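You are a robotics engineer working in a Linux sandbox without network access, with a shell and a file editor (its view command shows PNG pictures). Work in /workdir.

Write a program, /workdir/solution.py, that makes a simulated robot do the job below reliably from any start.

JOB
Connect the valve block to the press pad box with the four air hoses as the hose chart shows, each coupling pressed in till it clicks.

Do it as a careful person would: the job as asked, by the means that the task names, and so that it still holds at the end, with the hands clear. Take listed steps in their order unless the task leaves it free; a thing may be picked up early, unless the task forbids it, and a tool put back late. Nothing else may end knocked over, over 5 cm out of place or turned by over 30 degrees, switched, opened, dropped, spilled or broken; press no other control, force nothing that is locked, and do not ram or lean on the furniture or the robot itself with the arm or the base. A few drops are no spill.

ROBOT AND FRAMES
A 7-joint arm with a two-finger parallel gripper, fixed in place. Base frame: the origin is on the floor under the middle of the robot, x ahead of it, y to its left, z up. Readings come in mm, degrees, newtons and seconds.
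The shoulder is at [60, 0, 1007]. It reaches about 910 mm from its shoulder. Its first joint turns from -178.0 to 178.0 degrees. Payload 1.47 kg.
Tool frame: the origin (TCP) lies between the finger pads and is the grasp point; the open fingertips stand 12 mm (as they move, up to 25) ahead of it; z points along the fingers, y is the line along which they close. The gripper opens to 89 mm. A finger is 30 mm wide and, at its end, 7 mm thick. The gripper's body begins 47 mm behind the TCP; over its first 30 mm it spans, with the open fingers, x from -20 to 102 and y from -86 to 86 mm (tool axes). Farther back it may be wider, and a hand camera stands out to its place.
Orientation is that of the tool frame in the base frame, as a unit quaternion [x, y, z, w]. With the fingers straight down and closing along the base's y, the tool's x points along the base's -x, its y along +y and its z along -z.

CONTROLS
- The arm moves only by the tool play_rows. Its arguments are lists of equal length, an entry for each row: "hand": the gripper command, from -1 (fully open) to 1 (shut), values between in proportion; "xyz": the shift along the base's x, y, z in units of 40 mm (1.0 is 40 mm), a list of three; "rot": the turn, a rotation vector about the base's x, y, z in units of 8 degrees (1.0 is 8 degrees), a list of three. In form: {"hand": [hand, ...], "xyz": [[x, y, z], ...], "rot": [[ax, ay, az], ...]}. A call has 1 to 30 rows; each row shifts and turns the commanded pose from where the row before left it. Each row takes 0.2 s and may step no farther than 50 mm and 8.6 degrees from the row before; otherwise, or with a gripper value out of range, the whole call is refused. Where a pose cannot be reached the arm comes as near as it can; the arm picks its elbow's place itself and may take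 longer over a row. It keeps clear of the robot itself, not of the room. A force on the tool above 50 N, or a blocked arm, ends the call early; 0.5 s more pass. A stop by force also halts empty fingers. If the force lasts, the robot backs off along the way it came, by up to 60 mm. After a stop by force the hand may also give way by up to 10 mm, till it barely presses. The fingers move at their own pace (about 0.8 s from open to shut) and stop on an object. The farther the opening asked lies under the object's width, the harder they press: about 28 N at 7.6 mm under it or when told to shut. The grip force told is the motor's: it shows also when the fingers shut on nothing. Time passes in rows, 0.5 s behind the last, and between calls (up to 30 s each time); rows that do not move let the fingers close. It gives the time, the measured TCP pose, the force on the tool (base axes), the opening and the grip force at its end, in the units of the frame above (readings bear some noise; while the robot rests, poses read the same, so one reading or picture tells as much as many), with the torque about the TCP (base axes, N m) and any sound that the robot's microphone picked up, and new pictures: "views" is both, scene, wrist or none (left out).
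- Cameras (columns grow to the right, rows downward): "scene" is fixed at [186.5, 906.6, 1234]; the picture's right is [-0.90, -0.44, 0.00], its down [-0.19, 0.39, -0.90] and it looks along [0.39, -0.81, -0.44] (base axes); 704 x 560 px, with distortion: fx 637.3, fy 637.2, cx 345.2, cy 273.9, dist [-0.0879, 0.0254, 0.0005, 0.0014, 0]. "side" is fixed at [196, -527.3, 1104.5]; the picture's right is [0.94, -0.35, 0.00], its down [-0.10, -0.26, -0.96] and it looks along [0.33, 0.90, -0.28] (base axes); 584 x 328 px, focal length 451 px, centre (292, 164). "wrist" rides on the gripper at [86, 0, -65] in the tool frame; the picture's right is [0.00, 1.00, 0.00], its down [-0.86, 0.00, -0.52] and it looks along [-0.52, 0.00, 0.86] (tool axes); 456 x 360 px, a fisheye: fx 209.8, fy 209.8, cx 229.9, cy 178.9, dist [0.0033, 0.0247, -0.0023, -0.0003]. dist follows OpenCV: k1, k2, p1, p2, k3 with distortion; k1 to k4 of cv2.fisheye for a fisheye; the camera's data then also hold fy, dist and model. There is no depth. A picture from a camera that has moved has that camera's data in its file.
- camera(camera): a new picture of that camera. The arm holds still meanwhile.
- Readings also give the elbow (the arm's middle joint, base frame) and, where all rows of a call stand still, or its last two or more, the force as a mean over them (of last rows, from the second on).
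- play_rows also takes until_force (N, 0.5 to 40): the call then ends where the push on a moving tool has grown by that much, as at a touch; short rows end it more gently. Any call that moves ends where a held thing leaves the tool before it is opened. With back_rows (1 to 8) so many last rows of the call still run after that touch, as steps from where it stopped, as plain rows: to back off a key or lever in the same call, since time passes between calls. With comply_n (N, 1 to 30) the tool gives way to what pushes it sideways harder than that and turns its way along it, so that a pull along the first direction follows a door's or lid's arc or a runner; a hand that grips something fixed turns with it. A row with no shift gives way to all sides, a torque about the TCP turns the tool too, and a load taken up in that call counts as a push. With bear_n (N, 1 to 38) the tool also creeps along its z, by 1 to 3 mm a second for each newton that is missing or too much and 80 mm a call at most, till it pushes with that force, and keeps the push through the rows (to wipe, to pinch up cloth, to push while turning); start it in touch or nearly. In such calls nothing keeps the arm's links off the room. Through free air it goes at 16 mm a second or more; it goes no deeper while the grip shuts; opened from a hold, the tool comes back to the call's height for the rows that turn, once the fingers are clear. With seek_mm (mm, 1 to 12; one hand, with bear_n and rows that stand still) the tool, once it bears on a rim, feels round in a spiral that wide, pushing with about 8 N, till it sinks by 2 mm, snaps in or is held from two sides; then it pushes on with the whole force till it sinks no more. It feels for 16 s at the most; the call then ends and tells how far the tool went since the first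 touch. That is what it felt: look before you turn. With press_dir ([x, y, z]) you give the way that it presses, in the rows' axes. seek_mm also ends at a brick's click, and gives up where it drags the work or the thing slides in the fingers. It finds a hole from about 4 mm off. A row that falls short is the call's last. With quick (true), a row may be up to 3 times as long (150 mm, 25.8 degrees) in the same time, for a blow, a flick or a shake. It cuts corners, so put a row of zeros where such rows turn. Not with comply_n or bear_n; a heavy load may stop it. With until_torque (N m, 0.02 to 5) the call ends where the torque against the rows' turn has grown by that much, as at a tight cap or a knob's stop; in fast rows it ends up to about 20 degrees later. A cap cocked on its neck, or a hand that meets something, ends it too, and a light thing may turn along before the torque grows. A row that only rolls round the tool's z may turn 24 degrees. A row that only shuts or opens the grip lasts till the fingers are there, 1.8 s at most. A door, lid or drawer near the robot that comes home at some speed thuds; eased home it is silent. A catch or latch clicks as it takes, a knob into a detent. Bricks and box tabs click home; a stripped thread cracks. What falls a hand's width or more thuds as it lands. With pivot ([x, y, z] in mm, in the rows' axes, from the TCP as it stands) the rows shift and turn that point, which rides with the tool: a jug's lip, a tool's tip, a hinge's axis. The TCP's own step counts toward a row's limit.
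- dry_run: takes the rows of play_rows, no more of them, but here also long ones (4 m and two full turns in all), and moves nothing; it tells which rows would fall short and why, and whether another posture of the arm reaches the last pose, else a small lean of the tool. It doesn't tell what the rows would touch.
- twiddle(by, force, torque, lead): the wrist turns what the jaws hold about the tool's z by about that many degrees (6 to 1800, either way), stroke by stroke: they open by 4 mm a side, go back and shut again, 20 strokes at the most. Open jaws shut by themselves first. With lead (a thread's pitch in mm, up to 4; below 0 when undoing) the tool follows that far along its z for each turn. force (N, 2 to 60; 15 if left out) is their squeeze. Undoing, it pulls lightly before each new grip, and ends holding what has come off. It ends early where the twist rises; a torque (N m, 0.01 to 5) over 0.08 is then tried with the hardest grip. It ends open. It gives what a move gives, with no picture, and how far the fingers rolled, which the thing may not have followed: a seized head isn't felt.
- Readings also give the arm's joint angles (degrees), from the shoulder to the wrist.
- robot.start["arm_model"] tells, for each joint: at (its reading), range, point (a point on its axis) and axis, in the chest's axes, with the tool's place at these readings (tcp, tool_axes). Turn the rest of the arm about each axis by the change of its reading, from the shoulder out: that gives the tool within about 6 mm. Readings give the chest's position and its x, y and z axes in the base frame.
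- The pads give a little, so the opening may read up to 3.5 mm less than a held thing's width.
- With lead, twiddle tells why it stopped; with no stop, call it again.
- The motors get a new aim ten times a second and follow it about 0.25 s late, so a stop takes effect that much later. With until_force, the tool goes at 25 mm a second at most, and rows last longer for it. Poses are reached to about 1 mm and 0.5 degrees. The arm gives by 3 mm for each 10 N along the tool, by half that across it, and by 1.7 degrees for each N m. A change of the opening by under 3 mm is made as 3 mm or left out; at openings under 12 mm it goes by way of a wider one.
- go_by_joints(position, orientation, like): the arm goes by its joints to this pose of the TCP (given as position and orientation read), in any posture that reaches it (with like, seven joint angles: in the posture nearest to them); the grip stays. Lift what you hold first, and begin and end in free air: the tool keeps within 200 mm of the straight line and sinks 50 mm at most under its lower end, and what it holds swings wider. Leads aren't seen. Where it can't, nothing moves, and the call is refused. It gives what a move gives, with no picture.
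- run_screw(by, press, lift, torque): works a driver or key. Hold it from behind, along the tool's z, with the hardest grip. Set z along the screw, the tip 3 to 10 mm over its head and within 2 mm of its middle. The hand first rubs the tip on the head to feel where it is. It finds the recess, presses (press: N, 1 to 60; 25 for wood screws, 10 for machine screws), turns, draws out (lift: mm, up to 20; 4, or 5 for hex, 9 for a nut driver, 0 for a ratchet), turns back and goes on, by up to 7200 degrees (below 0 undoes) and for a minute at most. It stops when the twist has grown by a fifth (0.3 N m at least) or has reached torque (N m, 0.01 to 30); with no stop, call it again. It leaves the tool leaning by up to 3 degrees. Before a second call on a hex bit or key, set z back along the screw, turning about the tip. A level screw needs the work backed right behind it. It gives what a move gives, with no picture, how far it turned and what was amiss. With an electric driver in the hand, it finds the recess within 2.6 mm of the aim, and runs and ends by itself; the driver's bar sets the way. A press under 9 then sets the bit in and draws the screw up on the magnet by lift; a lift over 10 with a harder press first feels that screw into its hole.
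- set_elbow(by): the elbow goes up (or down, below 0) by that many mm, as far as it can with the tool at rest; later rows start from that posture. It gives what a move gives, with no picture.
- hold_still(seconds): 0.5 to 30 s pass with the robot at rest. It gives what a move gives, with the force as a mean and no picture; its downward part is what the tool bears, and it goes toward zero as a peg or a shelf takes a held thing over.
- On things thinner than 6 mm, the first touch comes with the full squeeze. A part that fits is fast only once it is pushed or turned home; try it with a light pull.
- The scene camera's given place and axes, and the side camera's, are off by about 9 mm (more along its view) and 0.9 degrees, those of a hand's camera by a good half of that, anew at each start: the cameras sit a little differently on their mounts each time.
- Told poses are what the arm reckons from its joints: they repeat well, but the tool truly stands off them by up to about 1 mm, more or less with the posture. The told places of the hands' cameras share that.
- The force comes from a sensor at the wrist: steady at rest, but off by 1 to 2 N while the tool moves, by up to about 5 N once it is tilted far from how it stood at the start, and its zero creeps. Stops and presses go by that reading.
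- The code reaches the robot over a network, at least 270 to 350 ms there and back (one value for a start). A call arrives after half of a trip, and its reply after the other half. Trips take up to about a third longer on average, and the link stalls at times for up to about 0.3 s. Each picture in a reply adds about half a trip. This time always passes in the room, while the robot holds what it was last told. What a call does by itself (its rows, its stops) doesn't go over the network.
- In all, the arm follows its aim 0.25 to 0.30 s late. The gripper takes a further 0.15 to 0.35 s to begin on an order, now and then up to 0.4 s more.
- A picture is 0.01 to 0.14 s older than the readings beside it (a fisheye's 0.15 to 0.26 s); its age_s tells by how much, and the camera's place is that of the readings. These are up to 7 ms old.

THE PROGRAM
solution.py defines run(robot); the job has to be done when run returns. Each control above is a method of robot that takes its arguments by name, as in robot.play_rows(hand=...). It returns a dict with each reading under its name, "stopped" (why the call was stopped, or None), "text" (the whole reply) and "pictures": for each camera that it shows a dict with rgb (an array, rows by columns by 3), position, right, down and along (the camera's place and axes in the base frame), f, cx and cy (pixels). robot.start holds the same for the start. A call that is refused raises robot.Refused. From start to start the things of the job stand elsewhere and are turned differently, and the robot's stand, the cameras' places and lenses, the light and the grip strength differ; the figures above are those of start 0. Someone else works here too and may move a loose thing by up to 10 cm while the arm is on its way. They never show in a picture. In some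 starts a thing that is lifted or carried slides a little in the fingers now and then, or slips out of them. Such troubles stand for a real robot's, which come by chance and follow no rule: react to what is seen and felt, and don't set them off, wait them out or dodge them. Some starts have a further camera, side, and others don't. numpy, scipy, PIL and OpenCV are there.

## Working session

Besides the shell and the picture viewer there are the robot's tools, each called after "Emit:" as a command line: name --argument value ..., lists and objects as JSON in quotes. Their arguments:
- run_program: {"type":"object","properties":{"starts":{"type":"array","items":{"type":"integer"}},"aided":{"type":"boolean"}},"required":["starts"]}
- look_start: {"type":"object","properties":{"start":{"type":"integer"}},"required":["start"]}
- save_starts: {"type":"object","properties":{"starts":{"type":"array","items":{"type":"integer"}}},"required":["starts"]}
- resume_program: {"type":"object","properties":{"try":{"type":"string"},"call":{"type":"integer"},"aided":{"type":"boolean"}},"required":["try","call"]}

Start 0 reads:
t: 0.0
position: [358.3, -99.7, 1092.5]
orientation: [0.0, 1.0, 0.0, 0.0]
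force: [0.0, 0.0, 0.0]
torque: [0.0, 0.0, 0.0]
finger_gap: 88.9
gripper_force: 0.1
joint angles: [-28.8, -31.8, 7.4, 125.2, 3.9, 86.4, 157.3]
elbow: [-33.2, 58.9, 1283.1]
chest position: [0.1, 0.0, 1007.0]
chest axes: [[1.0, 0.0004, 0.0], [-0.0004, 1.0, 0.0], [0.0, 0.0, 1.0]]
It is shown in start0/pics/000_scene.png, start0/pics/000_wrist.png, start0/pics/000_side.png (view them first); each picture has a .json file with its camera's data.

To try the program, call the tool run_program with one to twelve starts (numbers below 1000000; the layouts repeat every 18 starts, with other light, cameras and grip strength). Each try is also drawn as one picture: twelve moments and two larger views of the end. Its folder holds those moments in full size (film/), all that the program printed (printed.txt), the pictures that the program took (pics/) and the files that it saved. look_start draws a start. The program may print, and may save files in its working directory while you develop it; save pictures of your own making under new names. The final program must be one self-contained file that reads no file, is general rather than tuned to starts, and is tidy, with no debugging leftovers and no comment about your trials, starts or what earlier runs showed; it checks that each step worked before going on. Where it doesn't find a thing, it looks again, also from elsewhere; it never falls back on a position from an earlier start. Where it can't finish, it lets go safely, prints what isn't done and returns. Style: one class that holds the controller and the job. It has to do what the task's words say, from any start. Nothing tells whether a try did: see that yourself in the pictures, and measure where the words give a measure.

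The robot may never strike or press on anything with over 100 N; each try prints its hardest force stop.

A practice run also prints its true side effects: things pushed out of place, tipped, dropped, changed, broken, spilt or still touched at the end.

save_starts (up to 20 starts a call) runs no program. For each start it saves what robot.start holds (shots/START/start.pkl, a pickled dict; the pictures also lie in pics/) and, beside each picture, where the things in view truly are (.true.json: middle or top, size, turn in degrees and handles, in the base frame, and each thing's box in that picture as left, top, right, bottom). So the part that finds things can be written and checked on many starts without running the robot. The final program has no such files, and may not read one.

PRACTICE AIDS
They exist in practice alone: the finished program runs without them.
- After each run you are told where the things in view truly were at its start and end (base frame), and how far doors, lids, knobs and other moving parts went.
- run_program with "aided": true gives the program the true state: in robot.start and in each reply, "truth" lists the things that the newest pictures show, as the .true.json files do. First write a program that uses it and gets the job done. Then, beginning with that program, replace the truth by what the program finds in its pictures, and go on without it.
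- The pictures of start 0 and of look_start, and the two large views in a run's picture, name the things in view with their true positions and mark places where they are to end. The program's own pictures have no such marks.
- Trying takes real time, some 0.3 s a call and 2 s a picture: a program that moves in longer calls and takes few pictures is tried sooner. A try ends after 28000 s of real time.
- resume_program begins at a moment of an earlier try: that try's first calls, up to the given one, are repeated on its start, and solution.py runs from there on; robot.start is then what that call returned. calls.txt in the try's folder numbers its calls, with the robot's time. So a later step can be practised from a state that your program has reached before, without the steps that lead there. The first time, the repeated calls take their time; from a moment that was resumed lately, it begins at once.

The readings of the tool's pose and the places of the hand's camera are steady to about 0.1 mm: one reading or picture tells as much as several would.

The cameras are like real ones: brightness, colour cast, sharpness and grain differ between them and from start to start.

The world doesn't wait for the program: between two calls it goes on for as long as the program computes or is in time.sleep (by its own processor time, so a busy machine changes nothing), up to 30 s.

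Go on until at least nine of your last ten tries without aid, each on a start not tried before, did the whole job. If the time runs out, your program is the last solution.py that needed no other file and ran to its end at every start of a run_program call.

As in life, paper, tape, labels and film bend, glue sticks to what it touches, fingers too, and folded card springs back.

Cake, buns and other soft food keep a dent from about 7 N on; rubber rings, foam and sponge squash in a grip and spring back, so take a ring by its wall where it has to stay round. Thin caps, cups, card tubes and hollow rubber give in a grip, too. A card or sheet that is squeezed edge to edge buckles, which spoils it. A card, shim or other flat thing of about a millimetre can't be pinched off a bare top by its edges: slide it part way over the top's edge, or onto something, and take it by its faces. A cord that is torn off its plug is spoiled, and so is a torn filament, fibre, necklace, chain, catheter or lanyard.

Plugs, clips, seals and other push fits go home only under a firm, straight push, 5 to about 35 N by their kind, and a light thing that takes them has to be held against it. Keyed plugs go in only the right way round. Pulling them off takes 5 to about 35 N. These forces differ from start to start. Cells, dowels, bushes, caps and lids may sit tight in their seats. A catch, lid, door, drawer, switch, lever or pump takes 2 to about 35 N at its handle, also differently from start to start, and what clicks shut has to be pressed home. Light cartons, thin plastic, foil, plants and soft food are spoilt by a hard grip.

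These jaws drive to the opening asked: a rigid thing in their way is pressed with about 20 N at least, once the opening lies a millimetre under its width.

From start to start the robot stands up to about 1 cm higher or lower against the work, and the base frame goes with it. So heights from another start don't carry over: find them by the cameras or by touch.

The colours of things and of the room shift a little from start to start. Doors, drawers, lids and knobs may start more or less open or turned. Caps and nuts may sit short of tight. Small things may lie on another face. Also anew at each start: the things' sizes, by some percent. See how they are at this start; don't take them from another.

```bash
cd /workdir; ls -laR . | head -50; for f in start0/pics/*.json; do echo $f; cat $f; echo; done; nproc; free -g; python3 -c "import numpy, scipy, cv2, PIL; print(numpy.__version__, scipy.__version__, cv2.__version__, PIL.__version__)"
```

```text
.:
total 16
drwxr-xr-x  4 agent agent 4096 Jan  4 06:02 .
drwxr-xr-x 22 root  root  4096 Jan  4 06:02 ..
drwxr-xr-x  2 agent agent 4096 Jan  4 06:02 pics
drwxr-xr-x  3 agent agent 4096 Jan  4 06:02 start0

./pics:
total 8
drwxr-xr-x 2 agent agent 4096 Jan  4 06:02 .
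drwxr-xr-x 4 agent agent 4096 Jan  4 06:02 ..

./start0:
total 12
drwxr-xr-x 3 agent agent 4096 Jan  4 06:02 .
drwxr-xr-x 4 agent agent 4096 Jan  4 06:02 ..
drwxr-xr-x 2 agent agent 4096 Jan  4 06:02 pics

./start0/pics:
total 1124
drwxr-xr-x 2 agent agent   4096 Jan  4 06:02 .
drwxr-xr-x 3 agent agent   4096 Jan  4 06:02 ..
-rw-r--r-- 1 agent agent    275 Jan  1  1970 000_scene.json
-rw-r--r-- 1 agent agent 560760 Jan  1  1970 000_scene.png
-rw-r--r-- 1 agent agent    196 Jan  1  1970 000_side.json
-rw-r--r-- 1 agent agent 334696 Jan  1  1970 000_side.png
-rw-r--r-- 1 agent agent    269 Jan  1  1970 000_wrist.json
-rw-r--r-- 1 agent agent 231151 Jan  1  1970 000_wrist.png
start0/pics/000_scene.json
{"position": [186.5, 906.6, 1234.0], "right": [-0.8995, -0.4369, 0.0], "down": [-0.1902, 0.3916, -0.9003], "along": [0.3934, -0.8098, -0.4353], "f": 637.3, "cx": 345.2, "cy": 273.9, "fy": 637.2, "dist": [-0.0879, 0.0254, 0.0005, 0.0014, 0], "model": "radial", "age_s": 0.081}
start0/pics/000_side.json
{"position": [196.0, -527.3, 1104.5], "right": [0.9384, -0.3456, 0.0], "down": [-0.097, -0.2635, -0.9598], "along": [0.3317, 0.9007, -0.2808], "f": 450.6, "cx": 292.0, "cy": 164.0, "age_s": 0.063}
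start0/pics/000_wrist.json
{"position": [272.9, -99.5, 1156.2], "right": [0.0001, 1.0, 0.001], "down": [0.8553, -0.0007, 0.5183], "along": [0.5183, 0.0009, -0.8553], "f": 209.8, "cx": 229.9, "cy": 178.9, "fy": 209.8, "dist": [0.0033, 0.0247, -0.0023, -0.0003], "model": "fisheye", "age_s": 0.205}
2
               total        used        free      shared  buff/cache   available
Mem:               3           0           3           0           0           3
Swap:              0           0           0
2.3.5 1.16.1 4.12.0 12.3.0
```

View /workdir/start0/pics/000_scene.png

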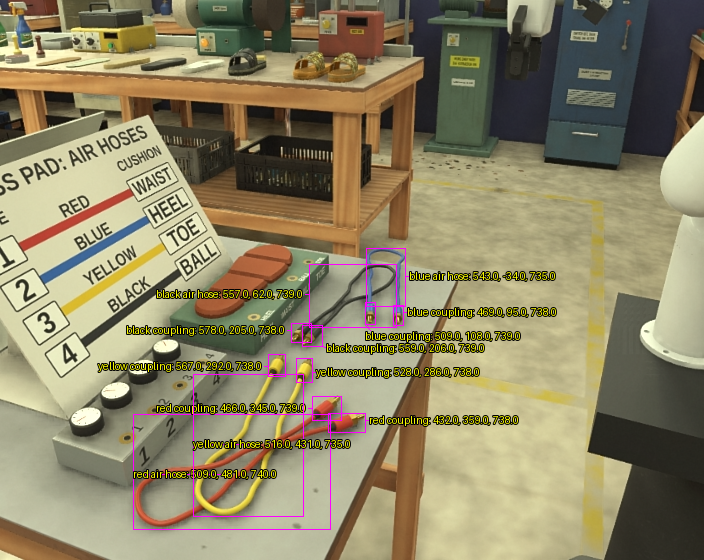

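View /workdir/start0/pics/000_wrist.png

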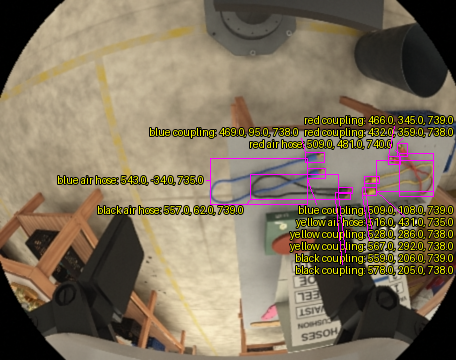

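View /workdir/start0/pics/000_side.png

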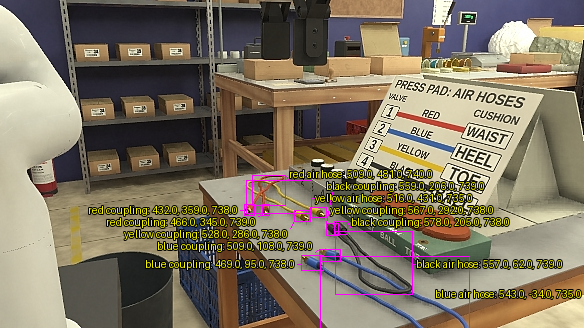

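Emit:
save_starts --starts '[0,1,2,3,4,5,6,7,8,9,10,11,12,13,14,15,16,17]'

```text
shots/0: start.pkl, pics/000_scene.true.json, pics/000_wrist.true.json, pics/000_side.true.json
shots/1: start.pkl, pics/000_scene.true.json, pics/000_wrist.true.json, pics/000_side.true.json
shots/2: start.pkl, pics/000_scene.true.json, pics/000_wrist.true.json, pics/000_side.true.json
shots/3: start.pkl, pics/000_scene.true.json, pics/000_wrist.true.json, pics/000_side.true.json
shots/4: start.pkl, pics/000_scene.true.json, pics/000_wrist.true.json, pics/000_side.true.json
shots/5: start.pkl, pics/000_scene.true.json, pics/000_wrist.true.json, pics/000_side.true.json
shots/6: start.pkl, pics/000_scene.true.json, pics/000_wrist.true.json, pics/000_side.true.json
shots/7: start.pkl, pics/000_scene.true.json, pics/000_wrist.true.json, pics/000_side.true.json
shots/8: start.pkl, pics/000_scene.true.json, pics/000_wrist.true.json, pics/000_side.true.json
shots/9: start.pkl, pics/000_scene.true.json, pics/000_wrist.true.json, pics/000_side.true.json
shots/10: start.pkl, pics/000_scene.true.json, pics/000_wrist.true.json, pics/000_side.true.json
shots/11: start.pkl, pics/000_scene.true.json, pics/000_wrist.true.json, pics/000_side.true.json
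shots/12: start.pkl, pics/000_scene.true.json, pics/000_wrist.true.json, pics/000_side.true.json
shots/13: start.pkl, pics/000_scene.true.json, pics/000_wrist.true.json, pics/000_side.true.json
shots/14: start.pkl, pics/000_scene.true.json, pics/000_wrist.true.json, pics/000_side.true.json
shots/15: start.pkl, pics/000_scene.true.json, pics/000_wrist.true.json, pics/000_side.true.json
shots/16: start.pkl, pics/000_scene.true.json, pics/000_wrist.true.json, pics/000_side.true.json
shots/17: start.pkl, pics/000_scene.true.json, pics/000_wrist.true.json, pics/000_side.true.json
```

```bash
cd /workdir; ls -la shots/0 shots/0/pics; cat shots/0/pics/000_scene.true.json; echo; cat shots/0/pics/000_wrist.true.json | head -c 1500; python3 -c "
import pickle
s=pickle.load(open('shots/0/start.pkl','rb'))
for k,v in s.items():
    if k=='pictures':
        for c,p in v.items():
            print(c,{a:(b if a!='rgb' else b.shape) for a,b in p.items()})
    else: print(k,v)
"; pip list 2>/dev/null; fc-list | head
```

```text
shots/0:
total 2216
drwxr-xr-x  3 agent agent    4096 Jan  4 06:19 .
drwxr-xr-x 20 agent agent    4096 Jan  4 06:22 ..
drwxr-xr-x  2 agent agent    4096 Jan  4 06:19 pics
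-rw-r--r--  1 agent agent 2253112 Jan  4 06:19 start.pkl

shots/0/pics:
total 1120
drwxr-xr-x 2 agent agent   4096 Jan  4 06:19 .
drwxr-xr-x 3 agent agent   4096 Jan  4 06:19 ..
-rw-r--r-- 1 agent agent    275 Jan  1  1970 000_scene.json
-rw-r--r-- 1 agent agent 563281 Jan  1  1970 000_scene.png
-rw-r--r-- 1 agent agent   2256 Jan  1  1970 000_scene.true.json
-rw-r--r-- 1 agent agent    196 Jan  1  1970 000_side.json
-rw-r--r-- 1 agent agent 327233 Jan  1  1970 000_side.png
-rw-r--r-- 1 agent agent   2256 Jan  1  1970 000_side.true.json
-rw-r--r-- 1 agent agent    269 Jan  1  1970 000_wrist.json
-rw-r--r-- 1 agent agent 220542 Jan  1  1970 000_wrist.png
-rw-r--r-- 1 agent agent   2256 Jan  1  1970 000_wrist.true.json
{"time_s": 0.0, "things": [{"name": "red air hose", "centre": [509.0, 481.0, 740.0], "corners": [[577.0, 556.0, 740.0], [539.0, 579.0, 734.0], [444.0, 378.0, 739.0], [471.0, 366.0, 738.0]], "top_z": 746.0, "box": [133, 414, 330, 529]}, {"name": "red coupling", "centre": [432.0, 359.0, 738.0], "size": [15.0, 15.0, 48.0], "yaw": -26.0, "tilt": 89, "foot_top_z": [729.0, 747.0], "box": [328, 413, 365, 432]}, {"name": "red coupling", "centre": [466.0, 345.0, 739.0], "size": [15.0, 15.0, 48.0], "yaw": -23.0, "tilt": 91, "foot_top_z": [729.0, 748.0], "box": [312, 396, 341, 420]}, {"name": "blue air hose", "centre": [543.0, -34.0, 735.0], "corners": [[601.0, -125.0, 732.0], [518.0, 88.0, 741.0], [477.0, 74.0, 738.0], [554.0, -135.0, 732.0]], "top_z": 741.0, "box": [366, 248, 405, 306]}, {"name": "blue coupling", "centre": [469.0, 95.0, 738.0], "size": [15.0, 15.0, 48.0], "yaw": 35.0, "tilt": 90, "foot_top_z": [731.0, 746.0], "box": [393, 305, 403, 325]}, {"name": "blue coupling", "centre": [509.0, 108.0, 739.0], "size": [15.0, 15.0, 48.0], "yaw": -55.0, "tilt": 84,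 "foot_top_z": [728.0, 749.0], "box": [365, 302, 375, 324]}, {"name": "yellow air hose", "centre": [516.0, 431.0, 735.0], "corners": [[561.0, 314.0, 738.0], [516.0, 534.0, 740.0], [475.0, 532.0, 737.0], [523.0, 307.0, 738.0]], "top_z": 740.0, "box": [193, 374, 303, 516]}, {"name": "yellow coupling", "centre": [528.0, 286.0, 738.0], "size": [15.0, 15.0, 48.0], "yaw": -169.0, "tilt": 90, "foot_top_z": [730.0, 746.0], "box": [296, 358, 312, 382]}, {"name": "yellow coupling", "centre": [567.0, 292.0, 738.0], "size": [15.0, 15.0, 48.0], "yaw": -168.0, "tilt": 90, "foot_top_z": [730.0, 746.0], "box": [268, 354, 285, 376]}, {"name": "black air hose", "centre": [557.0, 62.0, 739.0], "corners": [[577.0, 183.0, 738.0], [558.0, 184.0, 741.0], [524.0, -30.0, 747.0], [572.0, -40.0, 742.0]], "top_z": 747.0, "box": [309, 264, 396, 327]}, {"name": "black coupling", "centre": [559.0, 206.0, 739.0], "size": [15.0, 15.0, 48.0], "yaw": -77.0, "tilt": 83, "foot_top_z": [728.0, 749.0], "box": [302, 325, 322, 346]}, {"name": "black coupling", "centre": [578.0, 205.0, 738.0], "size": [15.0, 15.0, 48.0], "yaw": 177.0, "tilt": 90, "foot_top_z": [730.0, 747.0], "box": [291, 323, 311, 342]}]}
{"time_s": 0.0, "things": [{"name": "red air hose", "centre": [509.0, 481.0, 740.0], "corners": [[577.0, 556.0, 740.0], [539.0, 579.0, 734.0], [444.0, 378.0, 739.0], [471.0, 366.0, 738.0]], "top_z": 746.0, "box": [399, 153, 433, 196]}, {"name": "red coupling", "centre": [432.0, 359.0, 738.0], "size": [15.0, 15.0, 48.0], "yaw": -26.0, "tilt": 89, "foot_top_z": [729.0, 747.0], "box": [397, 143, 407, 156]}, {"name": "red coupling", "centre": [466.0, 345.0, 739.0], "size": [15.0, 15.0, 48.0], "yaw": -23.0, "tilt": 91, "foot_top_z": [729.0, 748.0], "box": [388, 156, 400, 164]}, {"name": "blue air hose", "centre": [543.0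, -34.0, 735.0], "corners": [[601.0, -125.0, 732.0], [518.0, 88.0, 741.0], [477.0, 74.0, 738.0], [554.0, -135.0, 732.0]], "top_z": 741.0, "box": [210, 158, 307, 204]}, {"name": "blue coupling", "centre": [469.0, 95.0, 738.0], "size": [15.0, 15.0, 48.0], "yaw": 35.0, "tilt": 90, "foot_top_z": [731.0, 746.0], "box": [305, 152, 324, 162]}, {"name": "blue coupling", "centre": [509.0, 108.0, 739.0], "size": [15.0, 15.0, 48.0], "yaw": -55.0, "tilt": 84, "foot_top_z": [728.0, 749.0], "box": [307, 168, 325, 178]}, {"name": "yellow air hose", "centre": [516.0, 431.0, 735.0], "corners": [[561.0, 314.0, 738.0], [516.0, 534.0, 740.0], [475.0, 532.0, 737.0], [523.0, 307.0, 738.0]], "top_z": 740.0, "box": [376, 160, 433, 191]}, {"name": "yellow coupling", "centre": [528.0, 286.0, 738.0], "size": [15.0, 15.0, 48.0], "yaw": -169.0, "tilt": 90, "foot_top_z": [730.0, 746.0], "box": [stopped None
text t: 0.0
position: [358.3, -99.7, 1092.5]
orientation: [0.0, 1.0, 0.0, 0.0]
force: [0.0, 0.0, 0.0]
torque: [0.0, 0.0, 0.0]
finger_gap: 88.9
gripper_force: 0.1
joint angles: [-28.8, -31.8, 7.4, 125.2, 3.9, 86.4, 157.3]
elbow: [-33.2, 58.9, 1283.1]
chest position: [0.1, 0.0, 1007.0]
chest axes: [[1.0, 0.0004, 0.0], [-0.0004, 1.0, 0.0], [0.0, 0.0, 1.0]]
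t 0.0
position [358.3, -99.7, 1092.5]
orientation [0.0, 1.0, 0.0, 0.0]
force [0.0, 0.0, 0.0]
torque [0.0, 0.0, 0.0]
finger_gap 88.9
gripper_force 0.1
joint angles [-28.8, -31.8, 7.4, 125.2, 3.9, 86.4, 157.3]
elbow [-33.2, 58.9, 1283.1]
chest position [0.1, 0.0, 1007.0]
chest axes [[1.0, 0.0004, 0.0], [-0.0004, 1.0, 0.0], [0.0, 0.0, 1.0]]
scene {'position': array([ 186.5,  906.6, 1234. ]), 'right': array([-0.8995, -0.4369,  0.    ]), 'down': array([-0.1902,  0.3916, -0.9003]), 'along': array([ 0.3934, -0.8098, -0.4353]), 'f': 637.3, 'cx': 345.2, 'cy': 273.9, 'fy': 637.2, 'dist': array([-0.0879,  0.0254,  0.0005,  0.0014,  0.    ]), 'model': 'radial', 'age_s': 0.081, 'rgb': (560, 704, 3)}
wrist {'position': array([ 272.9,  -99.5, 1156.2]), 'right': array([1.e-04, 1.e+00, 1.e-03]), 'down': array([ 8.553e-01, -7.000e-04,  5.183e-01]), 'along': array([ 0.5183,  0.0009, -0.8553]), 'f': 209.8, 'cx': 229.9, 'cy': 178.9, 'fy': 209.8, 'dist': array([ 0.0033,  0.0247, -0.0023, -0.0003]), 'model': 'fisheye', 'age_s': 0.205, 'rgb': (360, 456, 3)}
side {'position': array([ 196. , -527.3, 1104.5]), 'right': array([ 0.9384, -0.3456,  0.    ]), 'down': array([-0.097 , -0.2635, -0.9598]), 'along': array([ 0.3317,  0.9007, -0.2808]), 'f': 450.6, 'cx': 292.0, 'cy': 164.0, 'age_s': 0.063, 'rgb': (328, 584, 3)}
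arm_model {'at': [-28.79, -31.84, 7.38, 125.19, 3.88, 86.43, 157.26], 'range': [[-175.0, 175.0], [-116.0, 118.0], [-175.0, 175.0], [-3.0, 181.0], [-175.0, 175.0], [-95.0, 178.0], [-175.0, 175.0]], 'point': [[60.0, 0.0, 0.0], [60.0, 0.0, 0.0], [-75.4, 74.4, 248.9], [-33.4, 59.0, 276.4], [288.3, -70.2, 332.3], [288.3, -70.2, 332.3], [358.3, -99.6, 235.3]], 'axis': [[0.0, 0.0, 1.0], [0.4817, 0.8764, 0.0], [-0.4623, 0.2541, 0.8496], [0.3821, 0.9216, -0.0677], [0.9204, -0.3861, -0.0621], [0.3869, 0.9221, -0.0001], [0.0001, -0.0002, -1.0]], 'slides': [False, False, False, False, False, False, False], 'tcp': [358.4, -99.7, 85.5], 'tool_axes': [[-1.0, 0.0003, -0.0001], [0.0003, 1.0, -0.0002], [0.0001, -0.0002, -1.0]]}bash: fc-list: command not found
```

View /workdir/v/sc0.png

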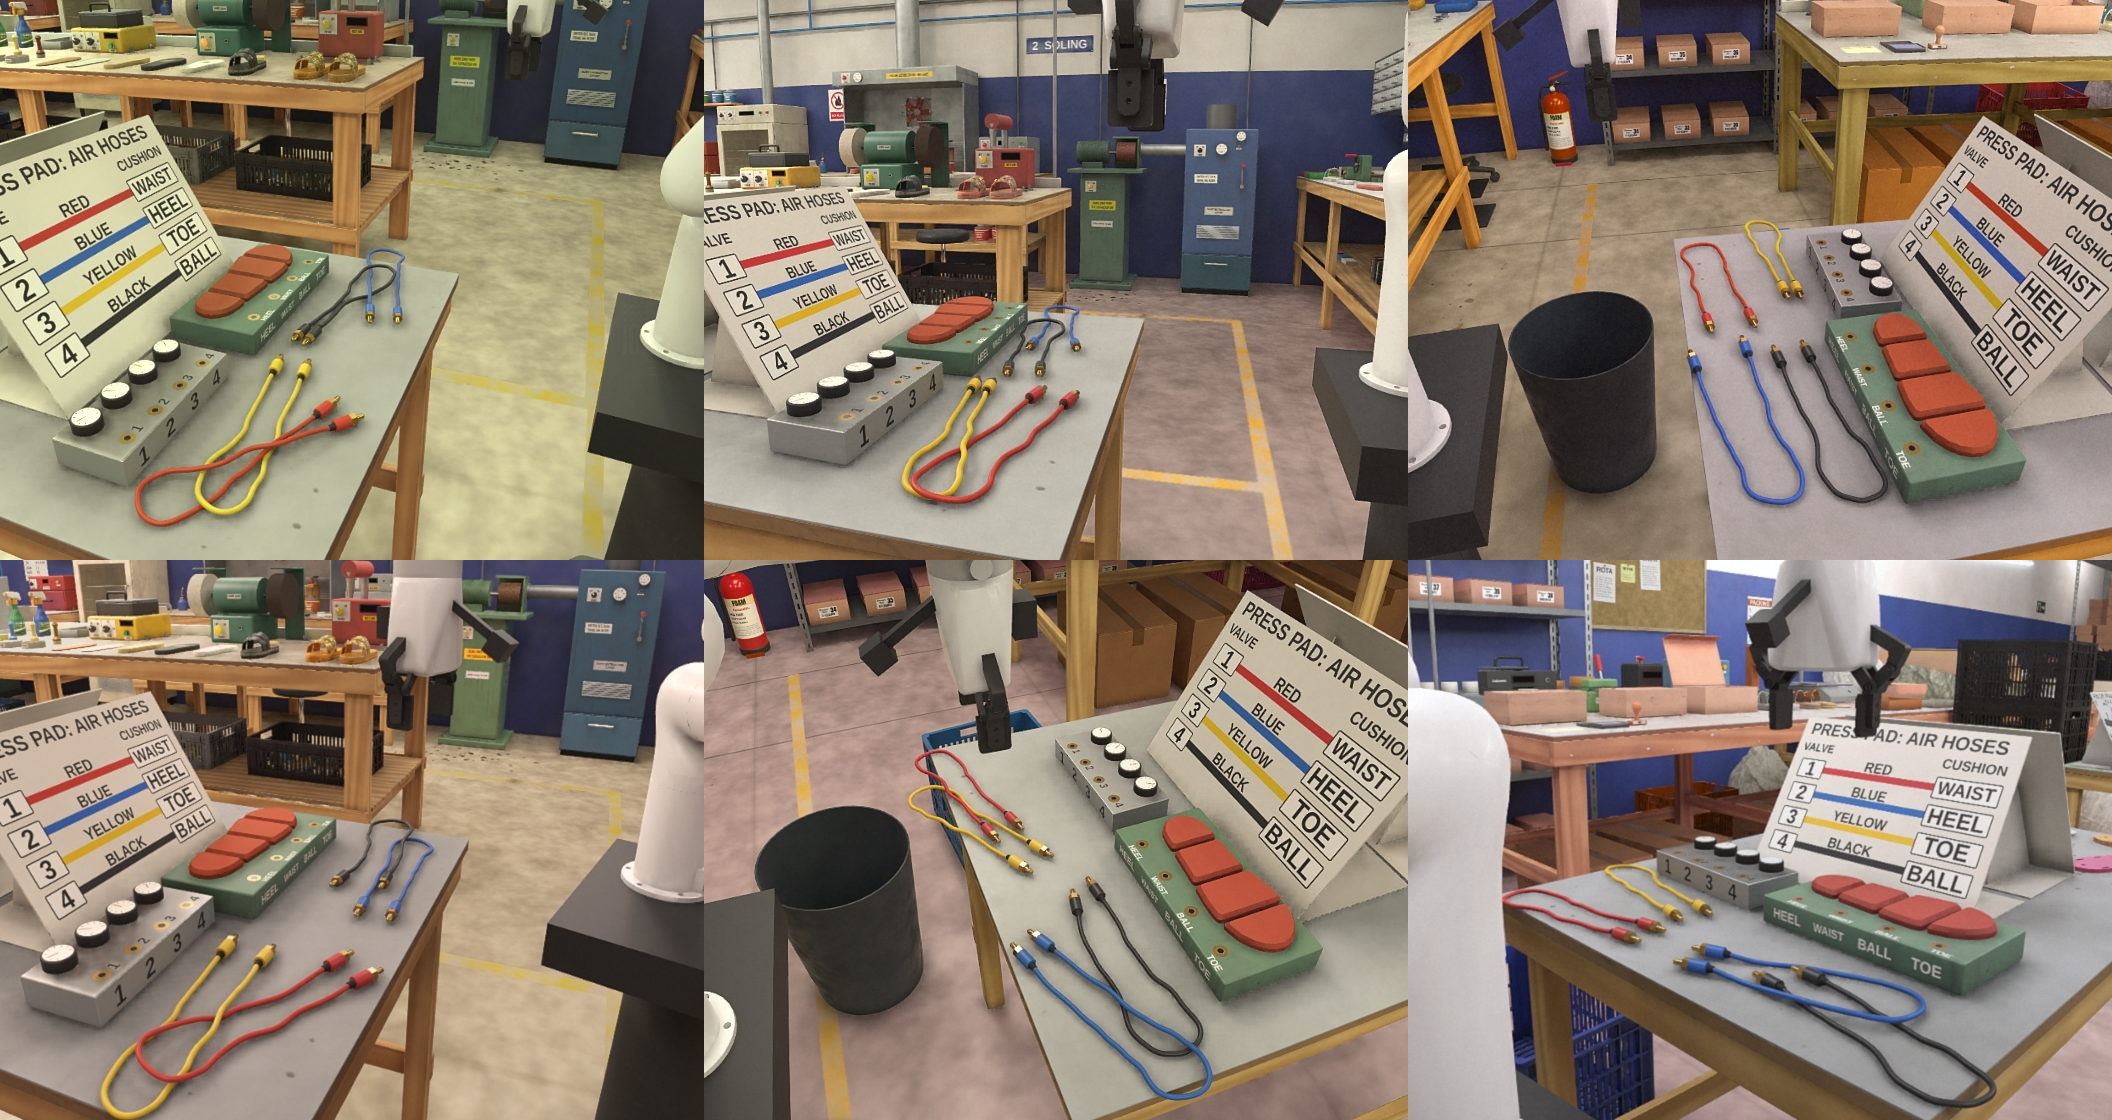

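View /workdir/v/sc1.png

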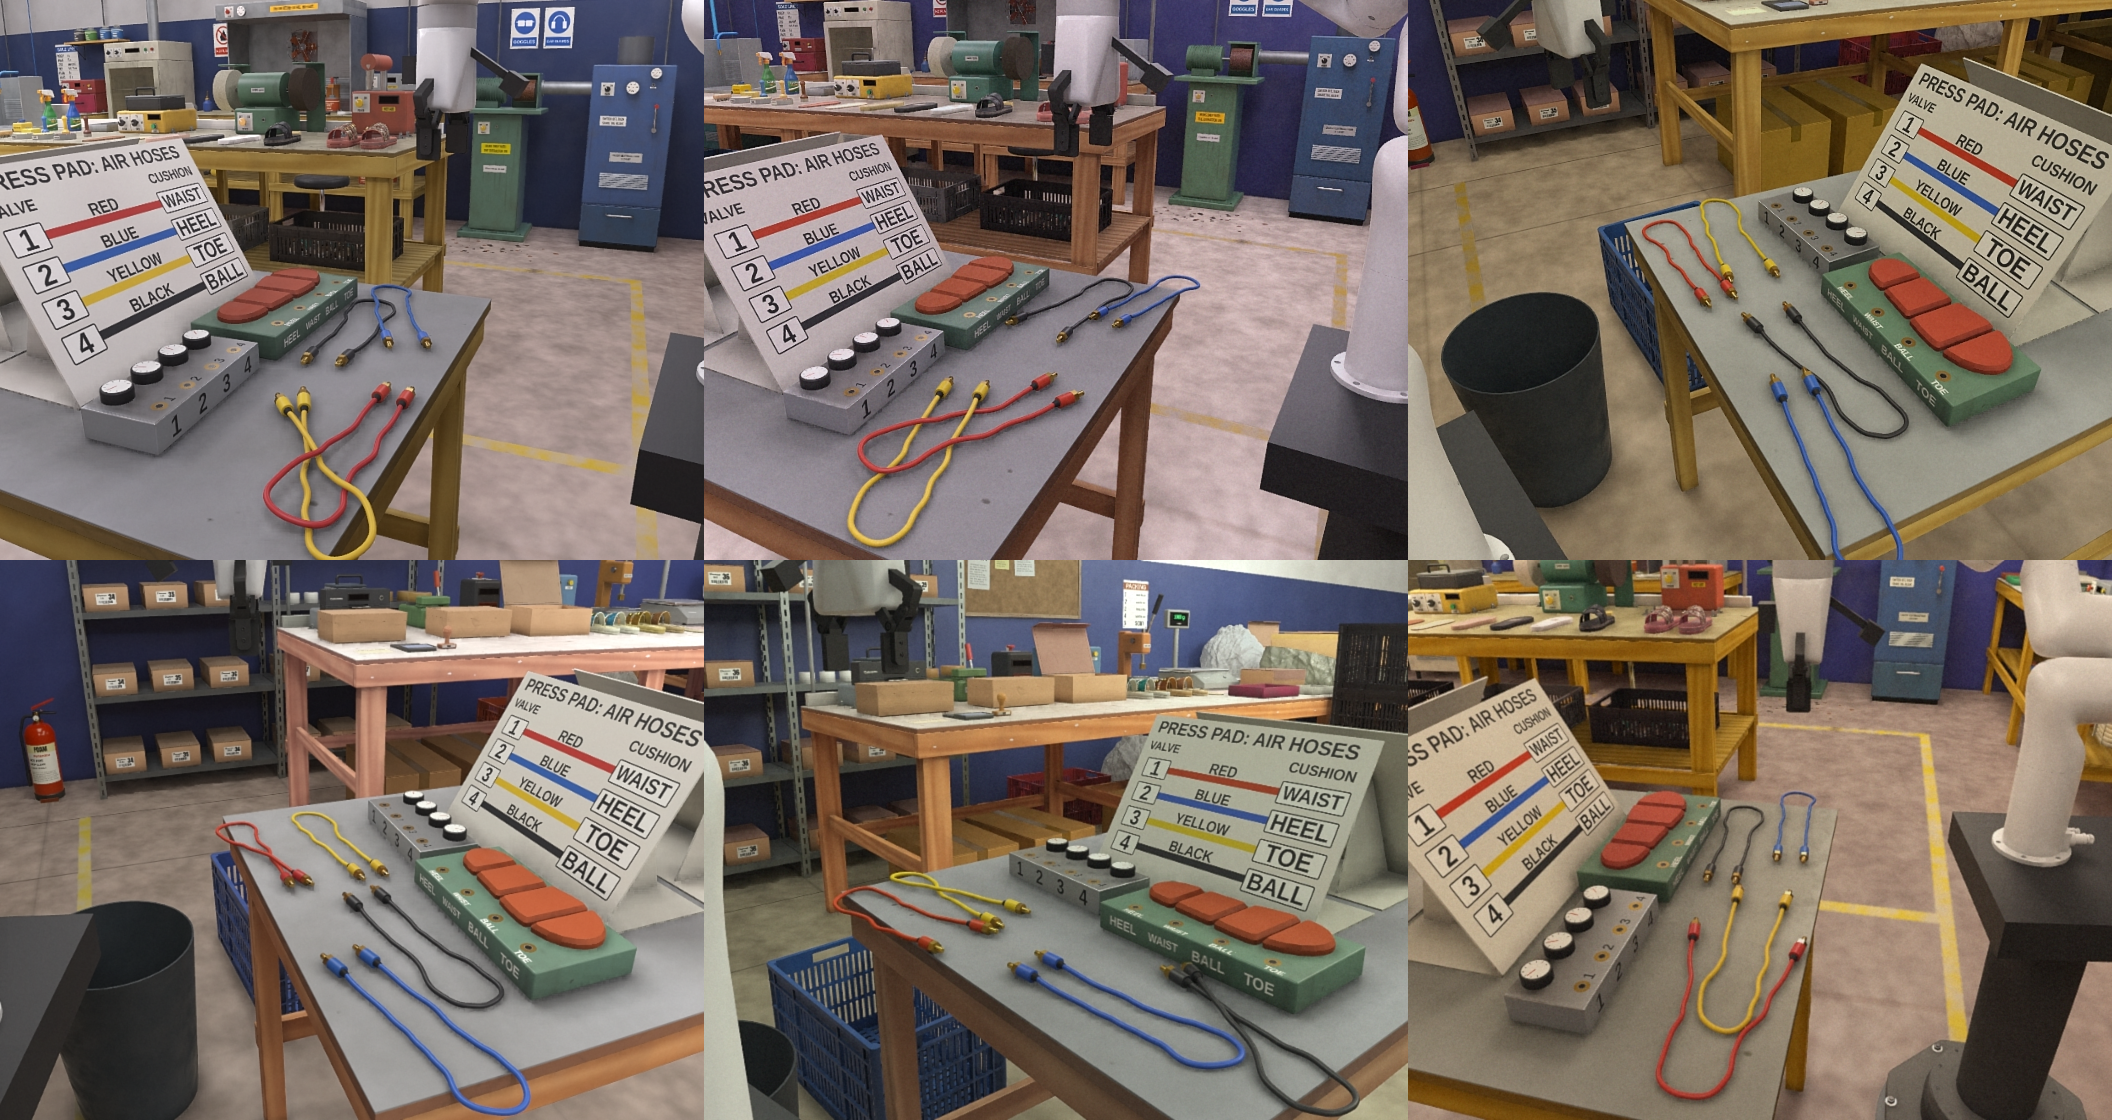

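View /workdir/v/sc2.png

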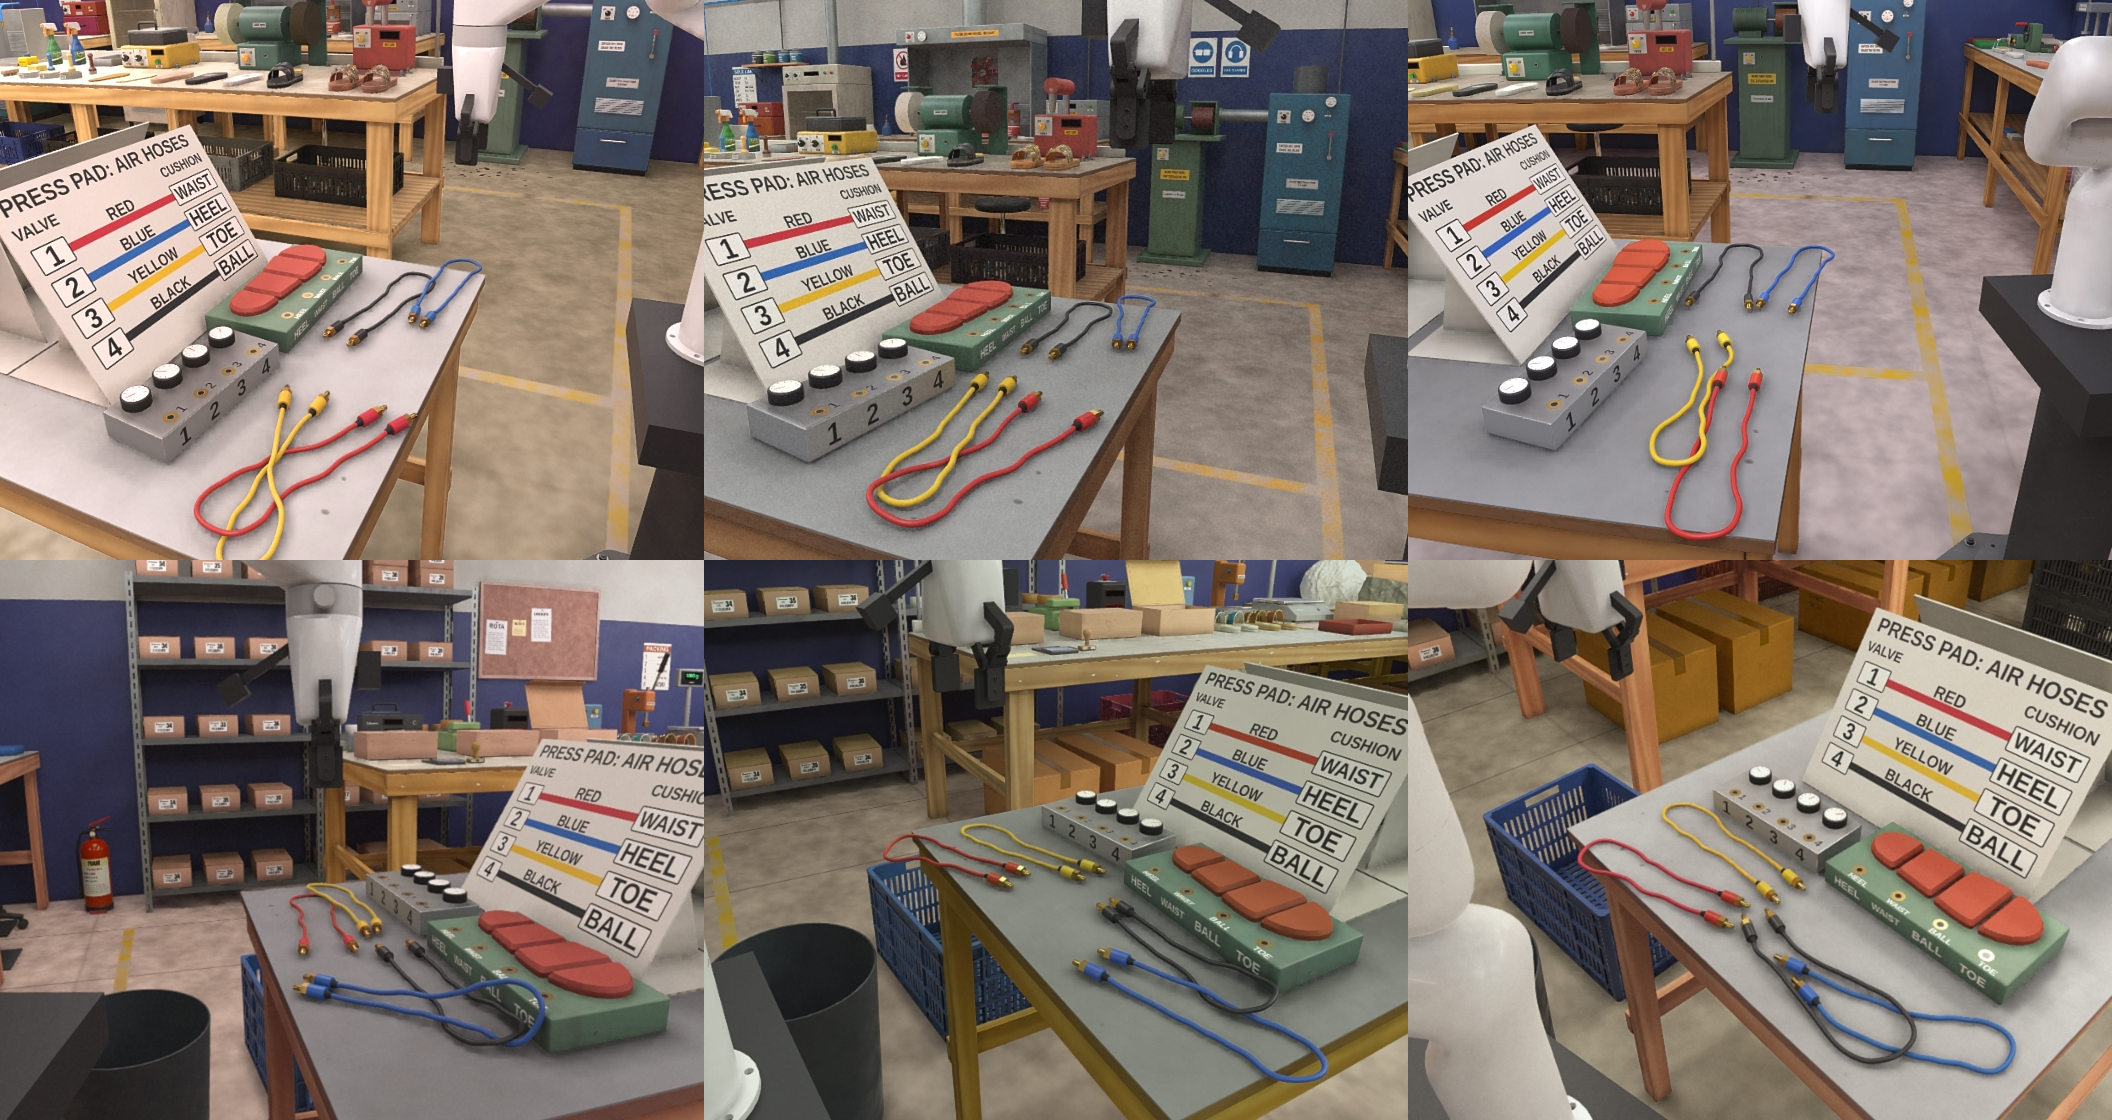

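```bash
cd /workdir; python3 -c "
import json
for i in range(18):
    t=json.load(open(f'shots/{i}/pics/000_scene.true.json'))['things']
    print(i, ' | '.join(f\"{x['name'][:3]} {x['centre'][0]:.0f},{x['centre'][1]:.0f},{x['centre'][2]:.0f} t{x['tilt']}\" for x in t if 'coupling' in x['name']), [x['size'] for x in t if 'coupling' in x['name']][0], set(x['name'] for x in t if 'coupling' not in x['name'] and 'hose' not in x['name']))
"
python3 -c "
import cv2,numpy as np
a=cv2.imread('shots/4/pics/000_scene.png')[150:400,180:500]
b=cv2.imread('shots/11/pics/000_scene.png')[290:540,80:400]
cv2.imwrite('v/a.png',cv2.resize(np.hstack([a,b]),None,fx=3,fy=3,interpolation=cv2.INTER_CUBIC))
"
```

```text
0 red 432,359,738 t89 | red 466,345,739 t91 | blu 469,95,738 t90 | blu 509,108,739 t84 | yel 528,286,738 t90 | yel 567,292,738 t90 | bla 559,206,739 t83 | bla 578,205,738 t90 [15.0, 15.0, 48.0] set()
1 red 488,180,746 t90 | red 533,175,746 t90 | blu 530,-30,746 t90 | blu 597,-17,746 t90 | yel 599,165,746 t90 | yel 619,167,746 t90 | bla 553,88,746 t90 | bla 596,99,746 t90 [15.0, 15.0, 48.0] set()
2 red 478,145,735 t90 | red 544,142,735 t90 | blu 440,61,735 t90 | blu 518,75,735 t90 | yel 617,201,735 t90 | yel 638,196,735 t90 | bla 557,41,735 t90 | bla 601,42,735 t90 [16.0, 16.0, 50.0] set()
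3 red 289,443,736 t90 | red 334,433,736 t90 | blu 344,298,736 t90 | blu 385,312,736 t90 | yel 408,476,737 t86 | yel 459,488,736 t90 | bla 401,227,736 t90 | bla 458,261,736 t90 [16.0, 16.0, 51.0] {'valve block', 'press pad box'}
4 red 476,247,732 t87 | red 516,264,732 t90 | blu 460,9,732 t90 | blu 489,26,732 t88 | yel 499,168,732 t89 | yel 537,190,731 t90 | bla 550,73,732 t90 | bla 584,89,732 t90 [15.0, 15.0, 49.0] {'valve block', 'press pad box'}
5 red 420,224,742 t90 | red 464,225,742 t90 | blu 410,103,742 t90 | blu 453,113,742 t90 | yel 514,234,742 t90 | yel 555,218,742 t90 | bla 431,15,742 t90 | bla 472,-10,742 t90 [16.0, 16.0, 50.0] {'valve block', 'press pad box'}
6 red 415,212,732 t90 | red 446,214,732 t87 | blu 467,46,732 t90 | blu 514,69,732 t85 | yel 513,280,734 t97 | yel 529,297,732 t91 | bla 534,154,732 t90 | bla 579,171,732 t90 [15.0, 15.0, 49.0] {'press pad box'}
7 red 396,238,737 t89 | red 442,217,737 t90 | blu 427,1,737 t90 | blu 471,-7,737 t90 | yel 495,279,739 t88 | yel 542,294,737 t90 | bla 482,87,737 t90 | bla 572,76,737 t90 [15.0, 15.0, 47.0] {'valve block', 'press pad box'}
8 red 517,224,734 t90 | red 559,214,734 t90 | blu 475,10,734 t90 | blu 514,-8,734 t90 | yel 583,249,734 t90 | yel 648,214,734 t90 | bla 534,131,734 t90 | bla 594,111,734 t90 [16.0, 16.0, 51.0] set()
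9 red 414,304,733 t98 | red 435,313,731 t90 | blu 464,96,731 t90 | blu 503,111,731 t90 | yel 514,324,731 t90 | yel 550,334,731 t90 | bla 500,239,731 t90 | bla 540,257,731 t90 [16.0, 16.0, 49.0] {'valve block'}
10 red 464,194,732 t93 | red 545,181,731 t90 | blu 478,60,731 t90 | blu 521,55,731 t90 | yel 627,191,731 t89 | yel 568,185,731 t90 | bla 589,-93,732 t84 | bla 571,-83,731 t91 [16.0, 16.0, 50.0] set()
11 red 444,282,734 t90 | red 585,252,734 t90 | blu 438,38,734 t90 | blu 482,36,734 t90 | yel 463,172,734 t90 | yel 535,161,734 t90 | bla 541,109,734 t90 | bla 585,106,734 t90 [16.0, 16.0, 51.0] {'valve block', 'press pad box'}
12 red 449,307,743 t90 | red 488,304,743 t90 | blu 476,52,743 t90 | blu 500,43,743 t86 | yel 558,303,743 t91 | yel 605,306,743 t90 | bla 563,138,743 t90 | bla 606,126,743 t90 [16.0, 16.0, 50.0] {'press pad box'}
13 red 464,290,736 t90 | red 541,273,736 t90 | blu 488,36,736 t90 | blu 509,41,736 t90 | yel 586,242,736 t89 | yel 622,247,736 t90 | bla 574,114,736 t90 | bla 617,114,736 t90 [16.0, 16.0, 50.0] {'valve block'}
14 red 556,150,738 t90 | red 600,142,738 t90 | blu 488,-49,738 t90 | blu 536,-71,738 t90 | yel 596,46,738 t90 | yel 638,59,738 t90 | bla 558,-67,738 t89 | bla 646,-84,738 t90 [15.0, 15.0, 48.0] {'press pad box'}
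15 red 391,339,746 t90 | red 455,347,746 t90 | blu 405,204,746 t90 | blu 414,231,746 t88 | yel 477,405,746 t90 | yel 496,417,746 t90 | bla 496,315,746 t90 | bla 539,329,746 t90 [16.0, 16.0, 50.0] {'valve block', 'press pad box'}
16 red 506,206,742 t88 | red 547,222,742 t90 | blu 483,-41,742 t90 | blu 524,-36,742 t86 | yel 609,165,742 t90 | yel 647,165,742 t90 | bla 582,48,741 t90 | bla 607,48,741 t90 [16.0, 16.0, 51.0] set()
17 red 419,50,733 t90 | red 462,55,733 t90 | blu 383,-107,733 t90 | blu 410,-70,733 t90 | yel 500,26,733 t90 | yel 541,11,733 t90 | bla 428,7,734 t93 | bla 459,-12,733 t90 [16.0, 16.0, 49.0] {'valve block'}
```

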